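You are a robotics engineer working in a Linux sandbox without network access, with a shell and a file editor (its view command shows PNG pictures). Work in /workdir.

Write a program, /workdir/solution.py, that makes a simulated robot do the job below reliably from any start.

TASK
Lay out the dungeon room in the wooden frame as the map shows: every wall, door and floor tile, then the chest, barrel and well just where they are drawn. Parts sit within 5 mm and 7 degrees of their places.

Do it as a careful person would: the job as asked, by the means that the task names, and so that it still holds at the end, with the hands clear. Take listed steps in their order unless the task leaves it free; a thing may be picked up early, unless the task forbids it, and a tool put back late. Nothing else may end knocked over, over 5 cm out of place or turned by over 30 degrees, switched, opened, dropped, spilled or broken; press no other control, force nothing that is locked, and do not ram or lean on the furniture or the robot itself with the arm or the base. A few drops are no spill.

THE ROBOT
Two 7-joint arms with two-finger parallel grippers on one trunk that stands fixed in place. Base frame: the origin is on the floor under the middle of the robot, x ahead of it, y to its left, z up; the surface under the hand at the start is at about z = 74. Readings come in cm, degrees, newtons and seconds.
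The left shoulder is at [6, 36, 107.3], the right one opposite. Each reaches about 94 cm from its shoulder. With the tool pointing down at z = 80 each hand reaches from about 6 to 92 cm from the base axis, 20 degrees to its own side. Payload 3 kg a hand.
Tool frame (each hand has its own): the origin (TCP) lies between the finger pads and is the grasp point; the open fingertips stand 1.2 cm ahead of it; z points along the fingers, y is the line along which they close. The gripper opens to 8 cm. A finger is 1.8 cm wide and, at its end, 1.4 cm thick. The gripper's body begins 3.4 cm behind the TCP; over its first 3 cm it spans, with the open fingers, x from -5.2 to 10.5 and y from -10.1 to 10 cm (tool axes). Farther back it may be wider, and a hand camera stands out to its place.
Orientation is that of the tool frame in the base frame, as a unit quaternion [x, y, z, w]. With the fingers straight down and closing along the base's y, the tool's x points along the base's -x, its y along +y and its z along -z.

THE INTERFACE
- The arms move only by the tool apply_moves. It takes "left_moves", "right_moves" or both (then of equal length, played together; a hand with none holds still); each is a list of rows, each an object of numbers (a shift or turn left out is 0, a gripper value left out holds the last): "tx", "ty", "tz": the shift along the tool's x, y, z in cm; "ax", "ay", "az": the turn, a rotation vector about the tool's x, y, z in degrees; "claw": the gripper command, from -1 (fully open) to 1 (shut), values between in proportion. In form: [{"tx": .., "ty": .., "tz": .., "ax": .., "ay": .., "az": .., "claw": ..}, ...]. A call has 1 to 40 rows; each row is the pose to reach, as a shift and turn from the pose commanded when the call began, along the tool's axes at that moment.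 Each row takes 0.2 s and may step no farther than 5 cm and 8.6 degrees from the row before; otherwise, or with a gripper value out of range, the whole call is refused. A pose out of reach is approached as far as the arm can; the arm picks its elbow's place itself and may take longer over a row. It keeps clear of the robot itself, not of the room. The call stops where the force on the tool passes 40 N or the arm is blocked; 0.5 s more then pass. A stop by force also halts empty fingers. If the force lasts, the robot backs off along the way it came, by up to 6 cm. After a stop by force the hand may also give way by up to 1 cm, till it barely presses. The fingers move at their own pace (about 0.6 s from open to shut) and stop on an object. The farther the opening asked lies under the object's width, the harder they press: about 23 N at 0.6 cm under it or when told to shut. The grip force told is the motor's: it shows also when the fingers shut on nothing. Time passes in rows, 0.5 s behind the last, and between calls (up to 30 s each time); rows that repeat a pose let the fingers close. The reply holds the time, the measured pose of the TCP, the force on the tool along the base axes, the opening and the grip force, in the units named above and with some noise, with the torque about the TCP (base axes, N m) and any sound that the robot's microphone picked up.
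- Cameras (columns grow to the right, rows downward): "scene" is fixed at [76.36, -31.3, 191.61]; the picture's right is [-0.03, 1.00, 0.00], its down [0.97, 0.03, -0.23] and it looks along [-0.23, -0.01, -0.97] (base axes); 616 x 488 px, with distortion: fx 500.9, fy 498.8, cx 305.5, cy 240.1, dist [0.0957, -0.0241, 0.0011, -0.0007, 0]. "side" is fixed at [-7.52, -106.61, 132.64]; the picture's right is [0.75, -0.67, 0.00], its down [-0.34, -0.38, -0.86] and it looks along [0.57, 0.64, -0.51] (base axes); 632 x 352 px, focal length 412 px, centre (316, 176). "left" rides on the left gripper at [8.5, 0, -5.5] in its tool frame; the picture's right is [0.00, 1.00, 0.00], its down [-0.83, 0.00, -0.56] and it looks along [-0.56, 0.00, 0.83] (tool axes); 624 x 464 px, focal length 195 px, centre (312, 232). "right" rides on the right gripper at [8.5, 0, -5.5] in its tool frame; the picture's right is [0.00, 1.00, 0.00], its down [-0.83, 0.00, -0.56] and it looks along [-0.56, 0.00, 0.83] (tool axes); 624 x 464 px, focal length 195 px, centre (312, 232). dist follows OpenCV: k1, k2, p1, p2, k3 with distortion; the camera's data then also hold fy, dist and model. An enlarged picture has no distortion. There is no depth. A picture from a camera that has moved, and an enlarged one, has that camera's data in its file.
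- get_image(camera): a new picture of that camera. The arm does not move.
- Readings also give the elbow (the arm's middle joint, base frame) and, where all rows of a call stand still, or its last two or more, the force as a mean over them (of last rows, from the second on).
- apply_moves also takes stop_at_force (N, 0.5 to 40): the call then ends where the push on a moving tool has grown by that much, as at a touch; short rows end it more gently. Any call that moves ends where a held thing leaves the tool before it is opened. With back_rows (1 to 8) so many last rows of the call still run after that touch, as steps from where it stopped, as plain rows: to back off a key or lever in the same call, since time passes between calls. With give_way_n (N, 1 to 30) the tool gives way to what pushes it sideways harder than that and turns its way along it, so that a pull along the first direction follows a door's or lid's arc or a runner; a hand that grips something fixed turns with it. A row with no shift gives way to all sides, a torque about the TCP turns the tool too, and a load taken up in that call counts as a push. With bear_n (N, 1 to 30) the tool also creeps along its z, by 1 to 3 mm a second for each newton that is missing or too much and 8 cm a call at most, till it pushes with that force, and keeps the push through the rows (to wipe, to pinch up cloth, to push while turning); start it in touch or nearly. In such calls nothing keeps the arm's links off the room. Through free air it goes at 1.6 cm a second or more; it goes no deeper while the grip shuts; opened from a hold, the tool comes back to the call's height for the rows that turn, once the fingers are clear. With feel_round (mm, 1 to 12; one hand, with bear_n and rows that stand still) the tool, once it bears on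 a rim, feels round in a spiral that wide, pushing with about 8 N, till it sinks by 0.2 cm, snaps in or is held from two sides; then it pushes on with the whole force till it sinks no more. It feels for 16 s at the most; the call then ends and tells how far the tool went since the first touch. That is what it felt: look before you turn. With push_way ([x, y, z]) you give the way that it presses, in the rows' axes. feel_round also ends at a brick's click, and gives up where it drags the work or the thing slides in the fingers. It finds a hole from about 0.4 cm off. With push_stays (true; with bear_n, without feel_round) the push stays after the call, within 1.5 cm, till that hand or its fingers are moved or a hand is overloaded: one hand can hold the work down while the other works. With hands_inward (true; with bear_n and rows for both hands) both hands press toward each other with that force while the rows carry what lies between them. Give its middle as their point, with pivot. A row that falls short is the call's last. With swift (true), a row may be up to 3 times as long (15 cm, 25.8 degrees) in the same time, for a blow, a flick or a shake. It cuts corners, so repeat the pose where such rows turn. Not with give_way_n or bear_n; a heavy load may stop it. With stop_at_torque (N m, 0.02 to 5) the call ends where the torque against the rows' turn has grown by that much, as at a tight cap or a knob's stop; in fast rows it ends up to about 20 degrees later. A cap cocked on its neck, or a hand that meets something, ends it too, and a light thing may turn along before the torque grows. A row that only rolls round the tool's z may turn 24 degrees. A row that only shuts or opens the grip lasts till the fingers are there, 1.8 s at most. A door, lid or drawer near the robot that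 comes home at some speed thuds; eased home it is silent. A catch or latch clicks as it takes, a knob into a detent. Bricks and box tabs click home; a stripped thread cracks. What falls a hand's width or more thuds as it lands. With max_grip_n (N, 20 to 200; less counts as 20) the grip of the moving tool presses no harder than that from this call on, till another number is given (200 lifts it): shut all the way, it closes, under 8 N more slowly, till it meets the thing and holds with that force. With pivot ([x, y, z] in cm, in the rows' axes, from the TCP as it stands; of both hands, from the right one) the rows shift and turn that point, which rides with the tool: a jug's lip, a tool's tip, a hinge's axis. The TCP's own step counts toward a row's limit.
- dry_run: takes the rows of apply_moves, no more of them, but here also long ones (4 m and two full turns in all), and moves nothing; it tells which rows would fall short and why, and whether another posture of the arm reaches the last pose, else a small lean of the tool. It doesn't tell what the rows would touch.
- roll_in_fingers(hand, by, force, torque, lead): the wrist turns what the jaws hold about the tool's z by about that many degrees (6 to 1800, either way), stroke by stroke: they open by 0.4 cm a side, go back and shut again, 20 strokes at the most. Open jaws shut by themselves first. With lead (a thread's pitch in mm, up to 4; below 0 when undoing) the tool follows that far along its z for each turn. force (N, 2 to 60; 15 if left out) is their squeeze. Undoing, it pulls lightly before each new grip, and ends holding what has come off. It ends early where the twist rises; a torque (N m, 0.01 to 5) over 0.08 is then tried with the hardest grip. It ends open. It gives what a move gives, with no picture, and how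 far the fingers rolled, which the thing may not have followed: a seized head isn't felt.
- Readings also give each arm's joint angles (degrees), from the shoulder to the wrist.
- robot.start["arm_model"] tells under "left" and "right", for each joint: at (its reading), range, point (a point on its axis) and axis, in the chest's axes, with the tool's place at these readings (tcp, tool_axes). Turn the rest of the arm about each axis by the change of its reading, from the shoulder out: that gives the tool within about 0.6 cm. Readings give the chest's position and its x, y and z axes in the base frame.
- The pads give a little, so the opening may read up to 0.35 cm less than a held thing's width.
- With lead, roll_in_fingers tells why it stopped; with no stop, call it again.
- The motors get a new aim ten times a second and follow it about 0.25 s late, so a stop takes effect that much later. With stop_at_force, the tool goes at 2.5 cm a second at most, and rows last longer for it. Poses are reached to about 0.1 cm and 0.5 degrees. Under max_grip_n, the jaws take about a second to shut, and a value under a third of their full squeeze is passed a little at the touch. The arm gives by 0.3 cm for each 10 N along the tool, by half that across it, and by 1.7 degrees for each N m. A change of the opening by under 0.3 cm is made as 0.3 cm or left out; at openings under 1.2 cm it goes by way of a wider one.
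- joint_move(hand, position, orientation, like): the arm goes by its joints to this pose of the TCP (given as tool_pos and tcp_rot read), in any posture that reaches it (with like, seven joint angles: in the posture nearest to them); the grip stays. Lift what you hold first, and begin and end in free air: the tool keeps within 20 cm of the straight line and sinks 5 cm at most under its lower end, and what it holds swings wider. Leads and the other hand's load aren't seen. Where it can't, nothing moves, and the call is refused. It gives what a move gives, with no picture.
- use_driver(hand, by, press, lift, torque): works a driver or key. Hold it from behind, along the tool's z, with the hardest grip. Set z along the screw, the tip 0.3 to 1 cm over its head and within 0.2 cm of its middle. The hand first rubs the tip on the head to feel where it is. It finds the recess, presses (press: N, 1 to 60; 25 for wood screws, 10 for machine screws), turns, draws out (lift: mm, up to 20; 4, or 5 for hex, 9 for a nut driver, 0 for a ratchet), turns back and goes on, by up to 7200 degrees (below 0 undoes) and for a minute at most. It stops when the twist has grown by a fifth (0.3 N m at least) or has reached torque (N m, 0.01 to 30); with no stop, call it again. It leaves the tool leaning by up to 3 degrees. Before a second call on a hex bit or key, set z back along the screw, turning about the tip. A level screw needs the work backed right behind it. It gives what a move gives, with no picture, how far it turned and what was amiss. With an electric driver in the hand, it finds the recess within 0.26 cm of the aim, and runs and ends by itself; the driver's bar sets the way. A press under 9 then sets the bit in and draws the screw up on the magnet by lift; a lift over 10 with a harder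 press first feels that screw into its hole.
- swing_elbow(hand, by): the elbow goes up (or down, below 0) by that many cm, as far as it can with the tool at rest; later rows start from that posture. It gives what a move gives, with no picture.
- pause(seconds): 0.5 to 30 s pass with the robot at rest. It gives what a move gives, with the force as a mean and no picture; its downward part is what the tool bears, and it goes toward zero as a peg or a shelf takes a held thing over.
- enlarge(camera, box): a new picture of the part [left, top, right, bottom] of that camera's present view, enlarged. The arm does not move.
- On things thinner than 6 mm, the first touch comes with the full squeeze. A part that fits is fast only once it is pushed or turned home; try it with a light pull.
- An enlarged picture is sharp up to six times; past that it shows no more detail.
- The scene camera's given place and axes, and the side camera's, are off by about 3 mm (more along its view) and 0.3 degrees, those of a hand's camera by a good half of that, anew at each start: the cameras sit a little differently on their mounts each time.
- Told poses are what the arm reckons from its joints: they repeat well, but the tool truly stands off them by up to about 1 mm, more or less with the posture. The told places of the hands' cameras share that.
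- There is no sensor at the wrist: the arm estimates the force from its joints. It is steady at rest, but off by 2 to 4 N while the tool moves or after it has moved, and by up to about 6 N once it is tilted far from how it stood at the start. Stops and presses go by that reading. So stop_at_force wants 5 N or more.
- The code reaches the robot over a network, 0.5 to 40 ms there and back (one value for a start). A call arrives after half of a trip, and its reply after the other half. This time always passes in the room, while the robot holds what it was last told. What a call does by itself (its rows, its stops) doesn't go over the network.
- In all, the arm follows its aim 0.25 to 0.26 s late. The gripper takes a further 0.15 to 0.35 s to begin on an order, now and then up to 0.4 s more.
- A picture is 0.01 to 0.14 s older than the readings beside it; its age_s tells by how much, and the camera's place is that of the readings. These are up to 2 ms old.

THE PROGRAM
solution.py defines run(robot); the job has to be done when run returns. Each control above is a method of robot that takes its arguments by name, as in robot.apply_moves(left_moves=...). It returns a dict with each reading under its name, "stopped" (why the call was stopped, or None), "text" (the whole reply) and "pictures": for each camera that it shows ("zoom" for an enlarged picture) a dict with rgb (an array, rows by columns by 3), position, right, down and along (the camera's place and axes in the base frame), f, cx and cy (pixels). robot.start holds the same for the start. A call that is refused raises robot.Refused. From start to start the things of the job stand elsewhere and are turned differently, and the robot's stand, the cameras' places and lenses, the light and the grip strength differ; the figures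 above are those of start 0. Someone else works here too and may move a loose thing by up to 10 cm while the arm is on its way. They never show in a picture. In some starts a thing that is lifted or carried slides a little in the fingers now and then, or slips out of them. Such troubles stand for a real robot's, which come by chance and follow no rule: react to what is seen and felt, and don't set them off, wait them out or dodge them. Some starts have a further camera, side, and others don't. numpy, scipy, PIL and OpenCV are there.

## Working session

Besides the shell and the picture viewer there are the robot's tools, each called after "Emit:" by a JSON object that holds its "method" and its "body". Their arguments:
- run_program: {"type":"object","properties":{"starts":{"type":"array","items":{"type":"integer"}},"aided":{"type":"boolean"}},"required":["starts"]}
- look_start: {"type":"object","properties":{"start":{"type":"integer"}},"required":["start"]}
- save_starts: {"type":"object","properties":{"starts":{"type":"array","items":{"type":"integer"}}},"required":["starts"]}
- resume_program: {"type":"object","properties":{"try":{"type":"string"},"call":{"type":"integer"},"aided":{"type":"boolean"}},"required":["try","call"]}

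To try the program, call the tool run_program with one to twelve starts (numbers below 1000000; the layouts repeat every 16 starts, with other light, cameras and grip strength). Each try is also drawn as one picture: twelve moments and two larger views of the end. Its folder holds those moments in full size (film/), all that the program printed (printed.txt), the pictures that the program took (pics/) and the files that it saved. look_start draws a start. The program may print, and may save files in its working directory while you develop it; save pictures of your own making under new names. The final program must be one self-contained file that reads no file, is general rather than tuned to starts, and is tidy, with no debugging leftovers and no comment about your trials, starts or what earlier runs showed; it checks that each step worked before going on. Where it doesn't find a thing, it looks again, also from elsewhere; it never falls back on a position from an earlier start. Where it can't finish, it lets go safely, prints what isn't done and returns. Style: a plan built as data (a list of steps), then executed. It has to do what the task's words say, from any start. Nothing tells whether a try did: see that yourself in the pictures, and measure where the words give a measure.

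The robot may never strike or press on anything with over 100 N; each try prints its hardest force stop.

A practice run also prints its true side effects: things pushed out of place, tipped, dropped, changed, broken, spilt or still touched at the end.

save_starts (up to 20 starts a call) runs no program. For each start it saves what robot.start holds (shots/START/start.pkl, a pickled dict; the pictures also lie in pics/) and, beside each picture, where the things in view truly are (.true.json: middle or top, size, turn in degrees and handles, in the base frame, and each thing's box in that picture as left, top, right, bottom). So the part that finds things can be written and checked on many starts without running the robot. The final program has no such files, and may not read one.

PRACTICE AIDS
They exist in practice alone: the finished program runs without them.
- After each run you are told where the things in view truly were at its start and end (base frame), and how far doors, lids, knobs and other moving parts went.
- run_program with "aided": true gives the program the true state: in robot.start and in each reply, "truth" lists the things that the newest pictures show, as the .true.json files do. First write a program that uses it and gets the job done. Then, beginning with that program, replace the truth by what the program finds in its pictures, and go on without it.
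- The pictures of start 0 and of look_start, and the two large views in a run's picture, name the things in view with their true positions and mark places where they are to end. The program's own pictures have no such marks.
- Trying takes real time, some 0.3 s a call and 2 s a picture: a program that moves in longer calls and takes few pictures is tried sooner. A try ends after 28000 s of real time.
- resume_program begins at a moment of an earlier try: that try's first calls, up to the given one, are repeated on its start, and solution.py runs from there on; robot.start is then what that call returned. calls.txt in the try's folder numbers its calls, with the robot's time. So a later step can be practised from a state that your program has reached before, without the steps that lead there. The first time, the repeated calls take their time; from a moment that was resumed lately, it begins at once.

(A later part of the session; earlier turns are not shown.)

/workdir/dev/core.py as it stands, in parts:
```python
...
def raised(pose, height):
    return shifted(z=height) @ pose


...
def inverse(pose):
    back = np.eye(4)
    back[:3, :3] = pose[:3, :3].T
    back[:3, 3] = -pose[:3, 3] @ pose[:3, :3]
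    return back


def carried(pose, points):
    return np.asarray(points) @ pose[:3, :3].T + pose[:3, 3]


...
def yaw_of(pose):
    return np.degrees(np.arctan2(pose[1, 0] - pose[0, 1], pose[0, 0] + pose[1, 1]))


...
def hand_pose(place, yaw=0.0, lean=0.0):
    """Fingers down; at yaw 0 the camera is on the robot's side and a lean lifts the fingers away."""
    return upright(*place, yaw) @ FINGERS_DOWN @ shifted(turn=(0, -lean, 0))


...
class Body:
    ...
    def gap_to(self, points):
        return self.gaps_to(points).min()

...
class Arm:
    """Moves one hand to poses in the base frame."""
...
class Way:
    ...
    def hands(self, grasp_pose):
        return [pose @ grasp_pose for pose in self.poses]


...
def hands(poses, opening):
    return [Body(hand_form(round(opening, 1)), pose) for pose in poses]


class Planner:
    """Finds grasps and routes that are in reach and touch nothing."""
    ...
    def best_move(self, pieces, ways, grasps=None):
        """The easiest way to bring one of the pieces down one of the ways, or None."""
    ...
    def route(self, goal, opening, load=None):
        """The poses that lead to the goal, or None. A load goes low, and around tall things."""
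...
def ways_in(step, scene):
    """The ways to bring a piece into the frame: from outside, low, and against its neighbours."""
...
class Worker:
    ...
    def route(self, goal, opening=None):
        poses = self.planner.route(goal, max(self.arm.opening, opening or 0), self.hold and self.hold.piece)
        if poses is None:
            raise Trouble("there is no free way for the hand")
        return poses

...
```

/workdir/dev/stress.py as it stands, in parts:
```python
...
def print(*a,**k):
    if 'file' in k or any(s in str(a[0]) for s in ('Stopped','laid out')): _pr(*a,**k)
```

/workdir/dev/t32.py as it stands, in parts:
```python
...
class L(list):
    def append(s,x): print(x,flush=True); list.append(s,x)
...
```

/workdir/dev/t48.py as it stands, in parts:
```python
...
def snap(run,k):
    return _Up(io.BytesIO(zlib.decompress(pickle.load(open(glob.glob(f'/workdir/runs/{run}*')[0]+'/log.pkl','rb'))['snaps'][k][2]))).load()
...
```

```bash
cd /workdir && cat src/e_frame.py src/f_sight.py | head -380; cat dev/sim.py
```

```text
# ---------------------------------------------------------------------------- frame and map

def find_frame(view):
    """The frame's rough pose from its ring of pale wood, or None."""
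    red, green, blue = view.logs
    wood = (red - blue > 0.35) & (red - green > 0.03) & (red > np.log(45)) & (view.clear > 0)
    top = TABLE_ABOUT + FRAME_FLOOR + RIM
    for blob in blobs(cv2.morphologyEx(wood.astype(np.uint8), cv2.MORPH_OPEN, disc(1)), 300)[:6]:
        points = view.on_level(np.argwhere(blob)[:, ::-1].astype(float), top)
        middle, sides, yaw = cv2.minAreaRect(points[:, :2].astype(np.float32))
        if np.abs(np.subtract(sides, 2 * FRAME_OUTER)).max() < 1.8:
            return upright(*middle, top - RIM, wrapped(yaw, 90))
    return None


def frame_lines():
    """The frame's edges and grid lines as (points, direction across, slope of the brightness)."""
    along = np.linspace(-1, 1, 40)
    lines = []
    for side in range(4):
        turn = upright(yaw=90 * side)
        marks = [(FRAME_OUTER, 11.0, RIM, -1), (FRAME_INNER, 9.8, RIM, 1)]
        marks += [(index * CELL, 9.3, 0.0, 0) for index in (-1, 0, 1) if side < 2]
        for offset, half, z, slope in marks:
            lines.append((carried(turn, lattice([offset], along * half, [z])), turn[:3, 0], slope))
    return lines


def match_line(view, points, direction, slope, reach):
    """Where an edge (slope +1, -1) or a bright line (slope 0) lies, near the points."""
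    pixels = view.project(points)
    normal = unit((pixels[-1] - pixels[0])[::-1] * (-1, 1))
    span = (view.project(points + reach * direction) - pixels) @ normal
    normals = np.tile(normal * np.sign(np.median(span)), (len(points), 1))
    steps, values = view.across(view.rgb[..., 0].copy(), pixels, normals, np.abs(span).max() + 5)
    seen = np.isfinite(values).all(1) & (sample(view.clear, pixels) > 0.99)
    seen &= view.depth(points) > 5
    values = np.nan_to_num(values)
    strength = (gaussian_filter1d(values, 2.0, axis=1, order=1) * slope if slope
                else -gaussian_filter1d(values, 2.5, axis=1, order=2) * 3)
    near = np.abs(steps) <= np.maximum(np.abs(span), 2)[:, None]
    best = np.where(near, strength, -np.inf).argmax(1)
    before, peak, after = (strength[np.arange(len(best)), best + k] for k in (-1, 0, 1))
    offset = steps[best] + np.clip((before - after) / (before - 2 * peak + after - 1e-6), -2, 2) / 4
    seen &= peak > 1.0
    return seen, pixels + offset[:, None] * normals, normals


def calibrate(views, frame):
    """Fit the frame's pose and the camera's correction to the views. Also gives the misfit."""
    def unpack(values):
        correction = shifted(*values[4:7], values[7:])
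        for view in views:
            view.pose = view.told @ correction
        return frame @ upright(*values[:4]), correction

    def misfit(values):
        pose, _ = unpack(values)
        offsets = [((view.project(carried(pose, points)) - pixels) * normals).sum(1)
                   for view, points, pixels, normals in matches]
        return np.concatenate(offsets + [values[4:7] / 0.2, values[7:] / 0.2])

    values = np.zeros(10)
    for reach in (0.8, 0.4, 0.2, 0.12):
        pose, _ = unpack(values)
        matches = []
        for view, (points, direction, slope) in itertools.product(views, frame_lines()):
            seen, pixels, normals = match_line(view, carried(pose, points),
                                               pose[:3, :3] @ direction, slope, reach)
            matches.append((view, points[seen], pixels[seen], normals[seen]))
        values = least_squares(misfit, values, loss="cauchy", f_scale=0.4 + 2 * reach).x
    return *unpack(values), np.median(np.abs(misfit(values)))


PLAN_CORNERS = np.array([(-1, 1, 0), (1, 1, 0), (1, -1, 0), (-1, -1, 0)]) * PLAN_SIDE / 2


def find_board(view):
    """The map's pose from the dark outline of its plan, or None. Its x is right and its y up."""
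    red, _, blue = view.logs
    paper = cv2.dilate(blue, disc(view.focal / 30))
    ink = (blue < paper - 0.6) & (paper > np.log(80)) & (view.solid > 0.5) & (view.clear > 0)
    for blob in blobs(ink, 400)[:8]:
        hull = cv2.convexHull(np.argwhere(blob)[:, ::-1].astype(np.float32))
        quad = cv2.approxPolyDP(hull, 0.02 * cv2.arcLength(hull, True), True)[:, 0]
        if len(quad) != 4 or not 0.1 < blob.sum() / cv2.contourArea(hull) < 0.4:
            continue
        quad = sharpened_quad(quad, blob)
        quad = np.roll(quad, -np.argmax([view.rays(quad[k] / 2 + quad[(k + 1) % 4] / 2)[2]
                                         for k in range(4)]), axis=0)
        _, turn, shift = cv2.solvePnP(PLAN_CORNERS, (quad - view.centre) / view.focal, np.eye(3),
                                      None, flags=cv2.SOLVEPNP_IPPE_SQUARE)
        board = view.pose @ shifted(*shift.ravel(), np.degrees(turn.ravel()))
        foot = carried(board, (0.0, MAP_FOOT, 0.0))
        error = length(view.project(carried(board, PLAN_CORNERS)) - quad).max()
        if error < 3 and abs(foot[2] - TABLE_ABOUT) < 3 and 30 < tilt_of(board) < 95:
            return board
    return None


def sharpened_quad(quad, blob):
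    """The corners of a blob, clockwise in the picture, from lines fitted to its four sides."""
    outline = max(cv2.findContours(blob.astype(np.uint8), cv2.RETR_EXTERNAL,
                                   cv2.CHAIN_APPROX_NONE)[0], key=len)[:, 0].astype(np.float32)
    quad = quad[np.argsort(np.arctan2(*(quad - quad.mean(0)).T[::-1]))]
    lines = []
    for start, end in zip(quad, np.roll(quad, -1, axis=0)):
        normal = unit((end - start)[::-1] * (1, -1))
        near = outline[np.abs((outline - start) @ normal) < 5]
        dx, dy, x, y = cv2.fitLine(near, cv2.DIST_L1, 0, 0.01, 0.01).ravel()
        lines.append((dy, -dx, dx * y - dy * x))
    meets = np.cross(np.roll(lines, 1, axis=0), lines).astype(float)
    return meets[:, :2] / meets[:, 2:]


@dataclass
class Drawing:
    """What the map shows, in the frame's axes: x away from the robot and y to its left."""
    doors: set = field(default_factory=set)     # (row, column) of the cells with a door
    grates: set = field(default_factory=set)
    props: dict = field(default_factory=dict)   # kind: (x, y, yaw)


def read_map(view, board):
    """The Drawing on the map, or None if part of it is hidden or makes no sense."""
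    side = 60 * CELLS
    steps = ((np.arange(side) + 0.5) / side - 0.5) * PLAN_SIDE
    rows, columns = np.meshgrid(steps, steps, indexing="ij")
    pixels = view.project(carried(board, np.stack([-columns, rows, 0 * rows], -1)))
    if sample(view.clear, pixels).mean() < 0.995:
        return None
    rgb = sample(view.rgb, pixels) + 6
    rgb /= np.median(rgb, axis=(0, 1))
    red, green, blue = np.log(rgb).transpose(2, 0, 1)
    inner = np.maximum(abs(rows), abs(columns)) < 0.44 * PLAN_SIDE
    warm = red - blue > 0.4
    marks = {"chest": inner & warm & (red - green > 0.85),
             "barrel": inner & warm & (red - green < 0.7),
             "well": inner & (blue - red > 0.55)}
    dark = inner & (rgb.max(2) < 0.5) & ~warm

    def opened(mask):
        return cv2.morphologyEx(mask.astype(np.uint8), cv2.MORPH_OPEN, disc(3))

    def cell(blob):
        return tuple((np.argwhere(blob).mean(0) * CELLS // side).astype(int).tolist())

    drawing = Drawing()
    drawing.doors = {cell(blob) for blob in blobs(opened(warm & ~inner), 120)}
    drawing.grates = {cell(blob) for blob in blobs(dark, 600)}
    for kind, mask in marks.items():
        found = blobs(opened(mask), 150)
        if len(found) != 1:
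            return None
        points = (np.argwhere(found[0]) + 0.5 - side / 2) / side * CELLS * CELL
        _, (along, across), yaw = cv2.minAreaRect(np.float32(points))
        drawing.props[kind] = (*points.mean(0), yaw + 90 * (along < across) if FORMS[kind].period else 0.0)
    return drawing


# ---------------------------------------------------------------------------- finding pieces

def outline(view, piece):
    """Points of the piece, in its own axes, on the outline of its picture, with outward normals."""
    points, normals = [], []
    for solid in piece.form.solids:
        pixels = view.project(carried(piece.pose, solid))
        ring = cv2.convexHull(pixels.astype(np.float32), returnPoints=False).ravel()
        start, end = solid[ring], solid[np.roll(ring, -1)]
        run = pixels[np.roll(ring, -1)] - pixels[ring]
        counts = np.ceil(length(end - start) / 0.25).astype(int)
        edge = np.repeat(np.arange(len(ring)), counts)
        part = (np.arange(len(edge)) - (np.cumsum(counts) - counts)[edge] + 0.5) / counts[edge]
        points.append(start[edge] + part[:, None] * (end - start)[edge])
        normals.append(unit(run[edge, ::-1] * (1, -1)))
    points, normals = np.vstack(points), np.vstack(normals)
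    beyond = view.project(carried(piece.pose, points)) + 2.0 * normals
    free = sample(view.cover(piece.solids).astype(np.float32), beyond, 1.0) < 0.3
    return points[free], normals[free]


def match_outline(view, piece, usable, reach):
    """The piece's outline where the mat should lie behind it, and how far off the true edge is."""
    points, normals = outline(view, piece)
    pixels = view.project(carried(piece.pose, points))
    behind = (sample(usable, pixels + 3 * normals) > 0.99) & (sample(usable, pixels) > 0.99)
    points, pixels, normals = points[behind], pixels[behind], normals[behind]
    steps, values = view.across(view.solid, pixels, normals, reach * view.scale(piece.place) + 1)
    inner, outer = values[:, :-1], values[:, 1:]
    crossing = (inner >= 0.5) & (outer < 0.5)
    offsets = np.where(crossing, steps[:-1] + (inner - 0.5) / (inner - outer + 1e-6) / 2, np.inf)
    offsets = offsets[np.arange(len(offsets)), np.abs(offsets).argmin(1)]
    return points, pixels, normals, offsets


SLIDING, ANY_WAY = np.eye(6)[[0, 1, 5]], np.eye(6)


def fit_piece(piece, views, reaches, freedom=SLIDING):
    """Move the piece till its outline fits the views, which are given as (view, usable mask).

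    Returns the share of the outline that then lies on a true edge.
    """
    def moved(values):
        shift, turn = np.split(values @ freedom, 2)
        return about(middle, shifted(*shift, 10 * turn)) @ start

    def misfit(values):
        pose = moved(values)
        return np.concatenate([values / 16] + [
            ((view.project(carried(pose, points)) - pixels) * normals).sum(1) * 10 / scale
            for view, scale, points, pixels, normals in matches])

    start, middle, values = piece.pose, piece.middle, np.zeros(len(freedom))
    for reach in reaches:
        matches, total = [], 0
        for view, usable in views:
            points, pixels, normals, offsets = match_outline(view, piece, usable, reach)
            found = np.isfinite(offsets)
            total += len(found)
            edges = pixels[found] + offsets[found, None] * normals[found]
            matches.append((view, view.scale(piece.place), points[found], edges, normals[found]))
        values = least_squares(misfit, values, loss="cauchy", f_scale=3 * reach, max_nfev=8).x
        piece.pose = moved(values)
    return (np.abs(misfit(values)[len(values):]) < 1.5).sum() / max(total, 12)


class Hull:
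    """The space over the mat that no view shows to be empty, as depth below its surface."""

    STEP, LEVEL = 0.4, 0.5

    def __init__(self, views, low, high, table):
        self.low, self.table = np.array(low), table
        axes = [np.arange(start, end, self.STEP) for start, end in zip(low, high)]
        ground = lattice(*axes, [table]).reshape(len(axes[0]), len(axes[1]), 3)
        depth = np.full((*ground.shape[:2], 15), 0.25, np.float32)
        self.support = np.zeros(depth.shape, np.uint8)
        for view, known in views:
            empty = ((view.solid < 0.5) & (known > 0)).astype(np.uint8)
            empty = cv2.morphologyEx(empty, cv2.MORPH_OPEN, disc(1))
            inside = (cv2.distanceTransform(1 - empty, cv2.DIST_L2, 3)
                      - cv2.distanceTransform(empty, cv2.DIST_L2, 3))
            for z in range(depth.shape[2]):
                points = ground + z * self.LEVEL * UP
                pixels, reach = view.project(points), np.maximum(view.depth(points), 1.0) / view.focal
                depth[..., z] = np.minimum(depth[..., z], sample(inside, pixels, 1e3) * reach)
                self.support[..., z] += sample(known, pixels) > 0.5
        self.depth = np.where(self.support >= 1, np.maximum(depth, -1), -0.15)

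    def fits(self, form):
        """Poses in which the form stands within the hull."""
        inner = (self.depth[..., 1] > 0.1) & (self.support[..., 1] >= 2)
        cells = np.argwhere(cv2.dilate(inner.astype(np.uint8), disc(2)))
        period = form.period or 1
        yaws = np.arange(0, period, 7.5)
        scores = []
        for yaw in yaws:
            probes = carried(upright(yaw=yaw), form.probes) / (self.STEP, self.STEP, self.LEVEL)
            x, y, z = np.round(probes).astype(int).T
            values = self.depth[np.clip(cells[:, :1] + x, 0, len(self.depth) - 1),
                                np.clip(cells[:, 1:] + y, 0, self.depth.shape[1] - 1), z]
            scores.append((values + 2 * np.minimum(values, 0)).mean(1))
        scores = np.array(scores).reshape(len(yaws), len(cells))
        while scores.size and scores.max() > 0.0:
            turn, cell = np.unravel_index(scores.argmax(), scores.shape)
            yield upright(*(self.low + cells[cell] * self.STEP), self.table, yaws[turn])
            alike = np.abs(wrapped(yaws - yaws[turn], period)) <= 45
            scores[np.ix_(alike, length(cells - cells[cell]) * self.STEP < 2.4)] = -1


def explained(piece, views, taken):
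    """The area in the views that the piece accounts for, less what speaks against it."""
    area = 0.0
    for (view, known), mask in zip(views, taken):
        inside = (view.cover(piece.solids) > 0) & (known > 0)
        area += np.minimum(view.evidence[inside], 1 - mask[inside]).sum() / view.scale(piece.place) ** 2
    return area


def is_like(piece, other):
    turn = wrapped(yaw_of(piece.pose) - yaw_of(other.pose), piece.form.period or 1)
    return piece.form is other.form and abs(turn) < 20


def recognise(views, hull):
    """The pieces that best account for what is not mat in the views. Their kinds are left open."""
    def seen(piece):
        return [index for index, (view, _) in enumerate(views) if view.shows(piece.place)]

    def worth(piece):
        some = seen(piece)
        area = explained(piece, [views[k] for k in some], [taken[k] for k in some])
        return area / max(len(some), 2)

    taken = [np.zeros(view.solid.shape, np.uint8) for view, _ in views]
    found = []
    for forms, least in (((FLAT, STRAIGHT, CORNER), 8.0), ((CHEST, BARREL, WELL), 1.0)):
        guesses = [Body(form, pose) for form in forms for pose in hull.fits(form)]
        guesses = [guess for guess in guesses if worth(guess) > 0]
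        for guess in guesses:
            fit_piece(guess, [views[k] for k in seen(guess)], (0.5, 0.25))
        while guesses:
            worths = [worth(guess) for guess in guesses]
            best = guesses[np.argmax(worths)]
            if max(worths) < least:
                break
            found.append(best)
            apart = [best.gap_to(carried(guess.pose, guess.form.probes)) > -0.2 for guess in guesses]
            rivals = [value for guess, value, free in zip(guesses, worths, apart)
                      if not free and not is_like(guess, best)]
            lead = (max(worths) - max(rivals, default=-np.inf)) * len(seen(best))
            best.doubtful = lead < least / 2 or len(seen(best)) < 2
            for (view, _), mask in zip(views, taken):
                mask |= cv2.dilate(view.cover(best.solids), disc(1))
            guesses = [guess for guess, value, free in zip(guesses, worths, apart)
                       if free and value >= least]
    return found


def telltales(form):
    """Faces that show a grate or a door, as (normal, points on that, points on the stones by it)."""
    if form is FLAT:
        middle, border = spaced(-1.3, 1.3, 0.2), lattice(spaced(-2, 2, 0.2), (-2.15, 2.15), [PAVING])
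        return [(UP, lattice(middle, middle, [0.8]), np.vstack([border, border[:, [1, 0, 2]]]))]
    faces = []
    for turn, free_end in ((0, 1), (90, -1))[:len(form.blocks) - 1]:
        wall = upright(yaw=turn)
        for side in (-1, 1):
            jambs = [2.1 * free_end] if form is CORNER and side < 0 else [-2.05, 2.05]
            leaf = lattice(spaced(-0.6, 0.6, 0.2), [WALL_MIDDLE + 0.3 * side], spaced(2, 3.6, 0.2))
            stones = lattice(jambs, [WALL_MIDDLE + 0.54 * side], spaced(1.5, 5.5, 0.2))
            faces.append((side * wall[:3, 1], carried(wall, leaf), carried(wall, stones)))
    return faces


def kind_of(piece, views, others):
    """Which kind a piece of that form is, or None if the views do not show it."""
    plain, *marked = [kind for kind, form in FORMS.items() if form is piece.form]
    if not marked:
        return plain
    weight = darkness = 0.0
    for view in views:
        distance = length(piece.place - view.place)
        nearer = [other for other in others if length(other.place - view.place) < distance]
        free = view.clear * (1 - view.cover(joined(other.solids for other in nearer)))
        for normal, *patches in telltales(piece.form):
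            inner, outer = (carried(piece.pose, patch) for patch in patches)
            facing = unit(view.place - inner.mean(0)) @ piece.pose[:3, :3] @ normal
            if facing > 0.25 and sample(free, view.project(np.vstack([inner, outer]))).min() > 0.9:
                shades = [np.median(sample(view.logs[0], view.project(p))) for p in (inner, outer)]
                weight += facing * view.scale(piece.place)
                darkness += facing * view.scale(piece.place) * (shades[1] - shades[0])
    if weight < 4 or abs(darkness / weight - 0.47) < 0.13:
        return None
    return marked[0] if darkness / weight > 0.47 else plain
# offline planning simulator: perfect sight, modelled reach, random drops and shifts
import os; os.environ['OMP_NUM_THREADS']=os.environ['OPENBLAS_NUM_THREADS']='1'
from t48 import *
import core, traceback
cv2.setNumThreads(1)
LOG=[]
def L(*a): LOG.append(' '.join(map(str,a)))
def _q(T): return f'({T[0,3]:.1f},{T[1,3]:.1f},{T[2,3]:.1f} y{yaw_of(T):.0f} t{tilt_of(T):.0f})'
class Refused(Exception): pass
class FakeArm(Arm):
    wound=False
    def __init__(s,shoulder):
        s.shoulder=shoulder; s.home=hand_pose(s.around(45,0,104)); s.pose=s.home; s.opening=8.; s.dropped=False; s.robot=types.SimpleNamespace(Refused=Refused); s.width=None
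    def reaches(s,*g): return min(map(s.leeway,s.path(s.pose,g,9,15)))>-1.4
    def move(s,*goals,opening=None,step=4.5,**o):
        if opening is not None: s.opening=opening
        for g in goals:
            if s.leeway(g)<-1.0 and ('stop_at_force' in o or g is goals[-1]): L('  SHORT',g[:3,3].round(1),s.angles(g).round(),round(s.leeway(g),1)); return 'the hand fell short'
            s.pose=g
    def grip(s,o): s.opening=o or s.width
    def square_elbow(s): pass
class FakeColours:
    views=None
    def overlap(s,*a): return 1
    def fitted(s,p): return 1,p
class FakeSkin(Skin):
    def __init__(s,*a): pass
core.Skin=FakeSkin
Scene.colours=lambda *a:FakeColours()
def stable(form):
    out=[]
    for r in form.rests:
        b=Body(form,r); e=b.edges; low=e[e[:,2]<0.05,:2]; m=b.middle[:2]
        try: ok=(ConvexHull(low).equations@np.r_[m,1]).max()<-0.15
        except Exception: ok=False
        if ok: out.append(r)
    return out
STABLE={f:stable(f) for f in set(FORMS.values())}
def collides(sc,b,margin=0.0):
    pts=carried(b.pose,b.form.faces[0]); pts=pts[pts[:,2]>b.bottom+.1]
    return any(o.gap_to(pts)<margin for o in sc.bodies if o is not b)
def drop(sc,p,rng):
    at=p.middle[:2]
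    for k in range(400):
        rests=STABLE[p.form]; rest=rests[0] if rng.random()<.25 else rests[rng.integers(len(rests))]
        b=Body(p.form,upright(yaw=rng.uniform(0,360))@rest); xy=at+rng.normal(0,2+k/50,2)
        z=sc.level_under(np.r_[xy,sc.table+2.2])
        if min(abs(z-l) for l in (sc.table,sc.frame.place[2],sc.frame.place[2]+PAVING))>.05: continue
        z=min((sc.table,sc.frame.place[2],sc.frame.place[2]+PAVING),key=lambda l:abs(l-z))
        b.pose=shifted(*xy-b.middle[:2],z-b.bottom)@b.pose
        if not collides(sc,b): p.pose=b.pose; return
    raise RuntimeError('no room')
class FakeWorker(Worker):
    def confirm(s,*a): pass
    def lost(s,p,what):
        if 'cannot be taken' in what: raise Stuck(f'{p.kind} {_q(p.pose)} {what} frame {s.scene.frame.place.round()} board {s.scene.board.place.round()}')
        return Worker.lost(s,p,what)
    def close_up(s,*a): pass
    def watch(s): pass
    def find_again(s,*a): pass
    def memorise(s): s.hold.hand=inverse(s.hold.piece.pose)@s.arm.pose
    def take(s,piece,grasp):
        s.arm.width=grasp.width; Worker.take(s,piece,grasp)
    def press(s,*goals,**o):
        r=Worker.press(s,*goals,**o); return r
    def carry_out(s,m):
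        a=s.arm; L(' MOVE',m.piece.kind,_q(m.piece.pose),'hand',a.angles(m.piece.pose@m.grasp.pose).round(),'->',_q(m.way.poses[-1]),a.angles(m.way.poses[-1]@m.grasp.pose).round(),'' if m.way.precise else 'ASIDE'); s.moves+=1
        Worker.carry_out(s,m)
    def drag(s,d):
        L(' DRAG',d.piece.kind,_q(d.piece.pose),d.shift.round(1)); s.moves+=1; Worker.drag(s,d)
    def go(s,goal,opening=None):
        if s.hold and s.rng.random()<(s.p_drop if s.hold.piece not in s.dropped else 0.08):
            poses=s.route(goal); k=s.rng.integers(len(poses)); s.move(*poses[:k+1]); p=s.hold.piece; s.hold=None; s.dropped.add(p)
            drop(s.scene,p,s.rng); L('  DROPPED',p.kind,_q(p.pose)); raise s.lost(p,'slipped')
        Worker.go(s,goal,opening)
    def inspect(s,place):
        arm=s.arm; bearing=arm.bearing(place); radius=np.clip(length((place-arm.shoulder)[:2]),34,70); n=0
        for turn in (-90,20,130):
            n+=bool(s.look_from(hand_pose(arm.around(radius-back,bearing,s.scene.table+16+up),bearing+turn) for back,up in ((0,0),(3,1),(6,2),(10,4),(15,6))))
        if n<2: L('  FEW VIEWS',n,place)
        s.refind()
    def refind(s):
        sc=s.scene
        for p in list(sc.lost):
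            pose=p.pose
            if abs(p.bottom-sc.table)<.5:
                rest=max(STABLE[p.form],key=lambda r:r[2,:3]@pose[2,:3])
                if p.form.period or abs(rest[2,2])>.9 or True:
                    b=Body(p.form,upright(yaw=yaw_of(pose@inverse(rest)))@rest); pose=shifted(*(p.middle-b.middle)[:2],sc.table-b.bottom)@b.pose
            sc.found(p,pose)
def scenario(seed,p_drop,verbose=False):
    rng=np.random.default_rng(seed); LOG.clear()
    n=80+seed%16+(16 if seed%16<4 and rng.random()<.5 else 0); run=('028' if n<90 else '032')+f'_start{n}'
    for k in range(1,6):
        d=snap(run,k); sc=d['job']['scene']
        for p in sc.bodies: p.former=[]
        if len(sc.loose)==19 and all(p.kind for p in sc.loose) and not sc.astray(): break
    for p in rng.choice(sc.loose,rng.integers(0,5),replace=False):
        for _ in range(100):
            b=Body(p.form,shifted(*rng.uniform(3,10)*upright(yaw=rng.uniform(0,360))[:2,0])@p.pose@upright(yaw=rng.normal(0,15)))
            was=p.pose; p.pose=b.pose
            if not collides(sc,p,.3) and length((p.place-d['shoulder'])[:2])<max(82,length((was[:3,3]-d['shoulder'])[:2])) and p.place[0]>24: break
            p.pose=was
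    w=FakeWorker(FakeArm(d['shoulder']),types.SimpleNamespace(look=lambda *a:1),sc); w.rng,w.p_drop,w.dropped,w.moves=rng,p_drop,set(),0
    job=Job(w,d['job']['plan']); job.actions[Survey]=lambda s:w.refind()
    core.print=lambda *a:L('TROUBLE',*a); t=time.time()
    try: job.execute(); res='ok'
    except Stuck as e: res='STUCK '+str(e)
    except Exception: res='CRASH'; L(traceback.format_exc())
    odd=Counter(l.split(': ')[-1] for l in LOG if l.startswith('TROUBLE') and not any(x in l for x in('slipped','let go on')))
    open(f'/tmp/sim/{seed}.txt','w').write('\n'.join(LOG))
    print(seed,run[4:],res,'moves',w.moves,'drops',sum('DROPPED' in l for l in LOG),'most tries',max((v,str(k[0])) for k,v in job.attempts.items() if not isinstance(k[0],Recover)),'%.0fs'%(time.time()-t),dict(odd),flush=True)
if __name__=='__main__':
    os.makedirs('/tmp/sim',exist_ok=True)
    seeds=eval(sys.argv[1])
    for seed in seeds: scenario(seed,float(sys.argv[2]))
```

```bash
cd /workdir && cat dev/t48.py | head -30; cat > dev/t54.py <<'EOF'
from t48 import *
d=snap('033_start104',14); sc=d['job']['scene']
arm=Arm.__new__(Arm); arm.shoulder=d['shoulder']; arm.pose=hand_pose((63.8,-46.7,84),180); arm.reaches=lambda *g:True
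pl=Planner(sc,arm)
step=[s for s in d['job']['plan'] if isinstance(s,Lay) and d['job']['pieces'].get(s) is None][0]; print(step)
m=pl.best_move([p for p in sc.loose if p.kind=='wall'],ways_in(step,sc))
p=m.piece; sc.loose.remove(p); arm.pose=p.pose@m.grasp.pose
poses=pl.route(m.way.hands(m.grasp.pose)[0],1.06,p)
door=[q for q in sc.laid if q.kind=='door'][0]
for h in poses:
    b=Body(p.form,h@inverse(m.grasp.pose)); low=Body(p.form,raised(b.pose,-1.27))
    print(carried(inverse(sc.frame.pose),b.place).round(2),round(yaw_of(b.pose)),round(door.gap_to(b.edges),2),round(door.gap_to(low.edges),2),round(sc.frame.gap_to(low.edges),2))
EOF
cd dev && python t54.py
```

```text
# coverage of props fallen in the finished room
from data import *
import time,zlib,io
class _Up(pickle.Unpickler):
    def persistent_load(self,k): return globals()[k]
    def find_class(self,m,n): return globals()[n] if n in globals() and m not in('numpy','collections','builtins') and not m.startswith('numpy') else super().find_class(m,n)
def snap(run,k):
    return _Up(io.BytesIO(zlib.decompress(pickle.load(open(glob.glob(f'/workdir/runs/{run}*')[0]+'/log.pkl','rb'))['snaps'][k][2]))).load()
def planner(d):
    arm=Arm.__new__(Arm); arm.shoulder=d['shoulder']; arm.reaches=lambda *g:True; arm.pose=hand_pose((45,-36,100))
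    return Planner(d['job']['scene'],arm)
def cases(sc,n,seed):
    rng=np.random.default_rng(seed)
    while n:
        kind=PROPS[rng.integers(3)]; form=FORMS[kind]
        rest=form.rests[rng.integers(len(form.rests))] if kind=='chest' else [r for r in form.rests if tilt_of(r)<1 or abs(tilt_of(r)-90)<1 or tilt_of(r)>179][rng.integers(2)]
        if kind=='well' and rng.random()<.6: rest=[form.rests[0],form.rests[-1]][rng.integers(2)]
        b=Body(form,upright(yaw=rng.uniform(0,360))@rest,kind)
        xy=rng.uniform(-8.3,8.3,2)
        b.pose=sc.frame.pose@shifted(*(xy-b.middle[:2]),PAVING-b.bottom)@b.pose
        pts=carried(b.pose,form.faces[0]); pts=pts[pts[:,2]>sc.frame.place[2]+PAVING+.1]
        if min(o.gap_to(pts) for o in sc.laid)<0: continue
        n-=1; yield b,xy
if __name__=='__main__':
    d=snap('028_start82',33); sc=d['job']['scene']; pl=planner(d); others=[p for p in sc.loose if p.kind!='barrel']
    laid=list(sc.laid)
    for b,xy in list(cases(sc,int(sys.argv[1]),int(sys.argv[2]))):
        sc.loose=[b]; sc.laid=[p for p in laid if p.kind!=b.kind]; t=time.time()
        pts=carried(b.pose,b.form.faces[0]); loc=carried(inverse(sc.frame.pose),pts); gaps=9.04-np.abs(loc[:,:2]).max(0)
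        m=pl.move_aside(b); t1=time.time()-t
the wall at (-2.5, -7.6)
[  7.09 -35.77   0.49] -177 23.06 23.06 21.15
[  7.09 -35.77   0.49] -177 23.06 23.06 21.15
[  6.3  -33.85   0.47] -177 21.1 21.1 19.24
[  6.22 -31.73   0.46] -178 18.98 18.98 17.13
[  6.06 -29.63   0.48] -178 16.87 16.86 15.03
[  5.43 -27.62   0.49] -178 14.83 14.82 13.02
[  4.59 -25.67   0.51] -178 12.86 12.85 11.07
[  3.75 -23.72   0.52] -178 10.89 10.88 9.13
[  3.25 -21.67   0.55] -179 8.82 8.81 7.08
[  3.1  -19.57   0.75] -179 6.74 6.71 4.98
[  2.29 -17.63   0.96] -179 4.8 4.77 3.05
[  1.15 -15.85   2.09] -179 3.04 3.04 1.33
[ -0.07 -14.11   7.4 ] -179 1.92 1.39 5.35
[ -1.42 -12.48   7.39] -180 1.3 0.03 5.35
[ -2.96 -11.01   7.38] -180 1.39 0.44 5.44
[-4.53 -9.58  7.37] 180 2.46 2.0 5.55
[-4.53 -9.58  7.37] 180 2.46 2.0 5.55
[-4.53 -9.58  2.  ] 180 1.99 1.99 0.2
```

```bash
cd /workdir && cat > dev/t55.py <<'EOF'
import glob,re,numpy as np
rows=[];n=0
for f in sorted(glob.glob('runs/0[23]*_*/log.txt')):
    L=open(f).read().split('\n')
    for i,l in enumerate(L):
        m=re.search(r'skin ([\d.-]+) in hand axes \[([^\]]*)\] at \[([^\]]*)\]',l)
        if m and 'fit' in L[i-1] and i>1 and 'grip' in L[i-2]:
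            v=np.array(m[2].split(),float); n+=1
            if np.abs(v[:3]).max()>0.3 or abs(v[4])>5: rows.append((f.split('/')[1],m[1],v[0],v[2],v[4]))
print(n,len(rows))
for r in sorted(rows,key=lambda r:-r[3]): print(*r)
EOF
python dev/t55.py
```

```text
1056 34
028_start89 0.16 -1.35 2.21 -30.63
026_start67 0.57 -1.01 2.15 -1.1
028_start85 0.53 0.0 1.86 -9.91
028_start85 0.59 0.0 1.63 -0.45
022_start15 0.51 -0.0 1.6 14.68
023_start35 0.79 -0.0 1.57 0.92
025_start52 0.67 -0.04 1.46 27.72
032_start96 0.75 -0.16 1.39 0.17
032_start99 0.56 0.66 1.37 6.75
025_start53 0.84 0.13 1.36 0.3
028_start82 0.61 -1.65 1.35 -0.63
025_start59 0.79 0.81 1.32 -0.24
025_start48 0.58 -0.02 1.31 -0.35
028_start89 0.76 -0.37 1.28 -0.17
033_start104 0.86 -0.0 1.27 -0.02
028_start88 0.68 -0.37 1.15 -0.2
026_start75 0.59 -0.0 1.04 -1.74
028_start81 0.28 -1.1 0.9 -27.04
025_start59 0.42 -0.03 0.87 -11.13
023_start47 0.51 0.0 0.6 5.61
026_start75 0.37 0.0 0.54 2.9
028_start82 0.75 -0.0 0.53 -0.24
033_start108 0.92 -0.0 0.53 0.87
023_start39 0.87 -0.0 0.5 0.01
028_start81 0.86 0.0 0.47 0.43
028_start83 0.77 -0.0 0.43 2.34
028_start81 0.86 0.0 0.38 1.13
028_start89 0.87 -0.0 0.37 1.8
033_start108 0.79 0.0 0.36 0.67
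023_start47 0.85 -0.0 0.35 0.32
025_start52 0.90 0.0 0.35 2.25
026_start76 0.48 0.7 0.35 9.2
025_start52 0.68 0.02 0.34 -4.63
023_start42 0.36 0.0 0.12 33.24
```

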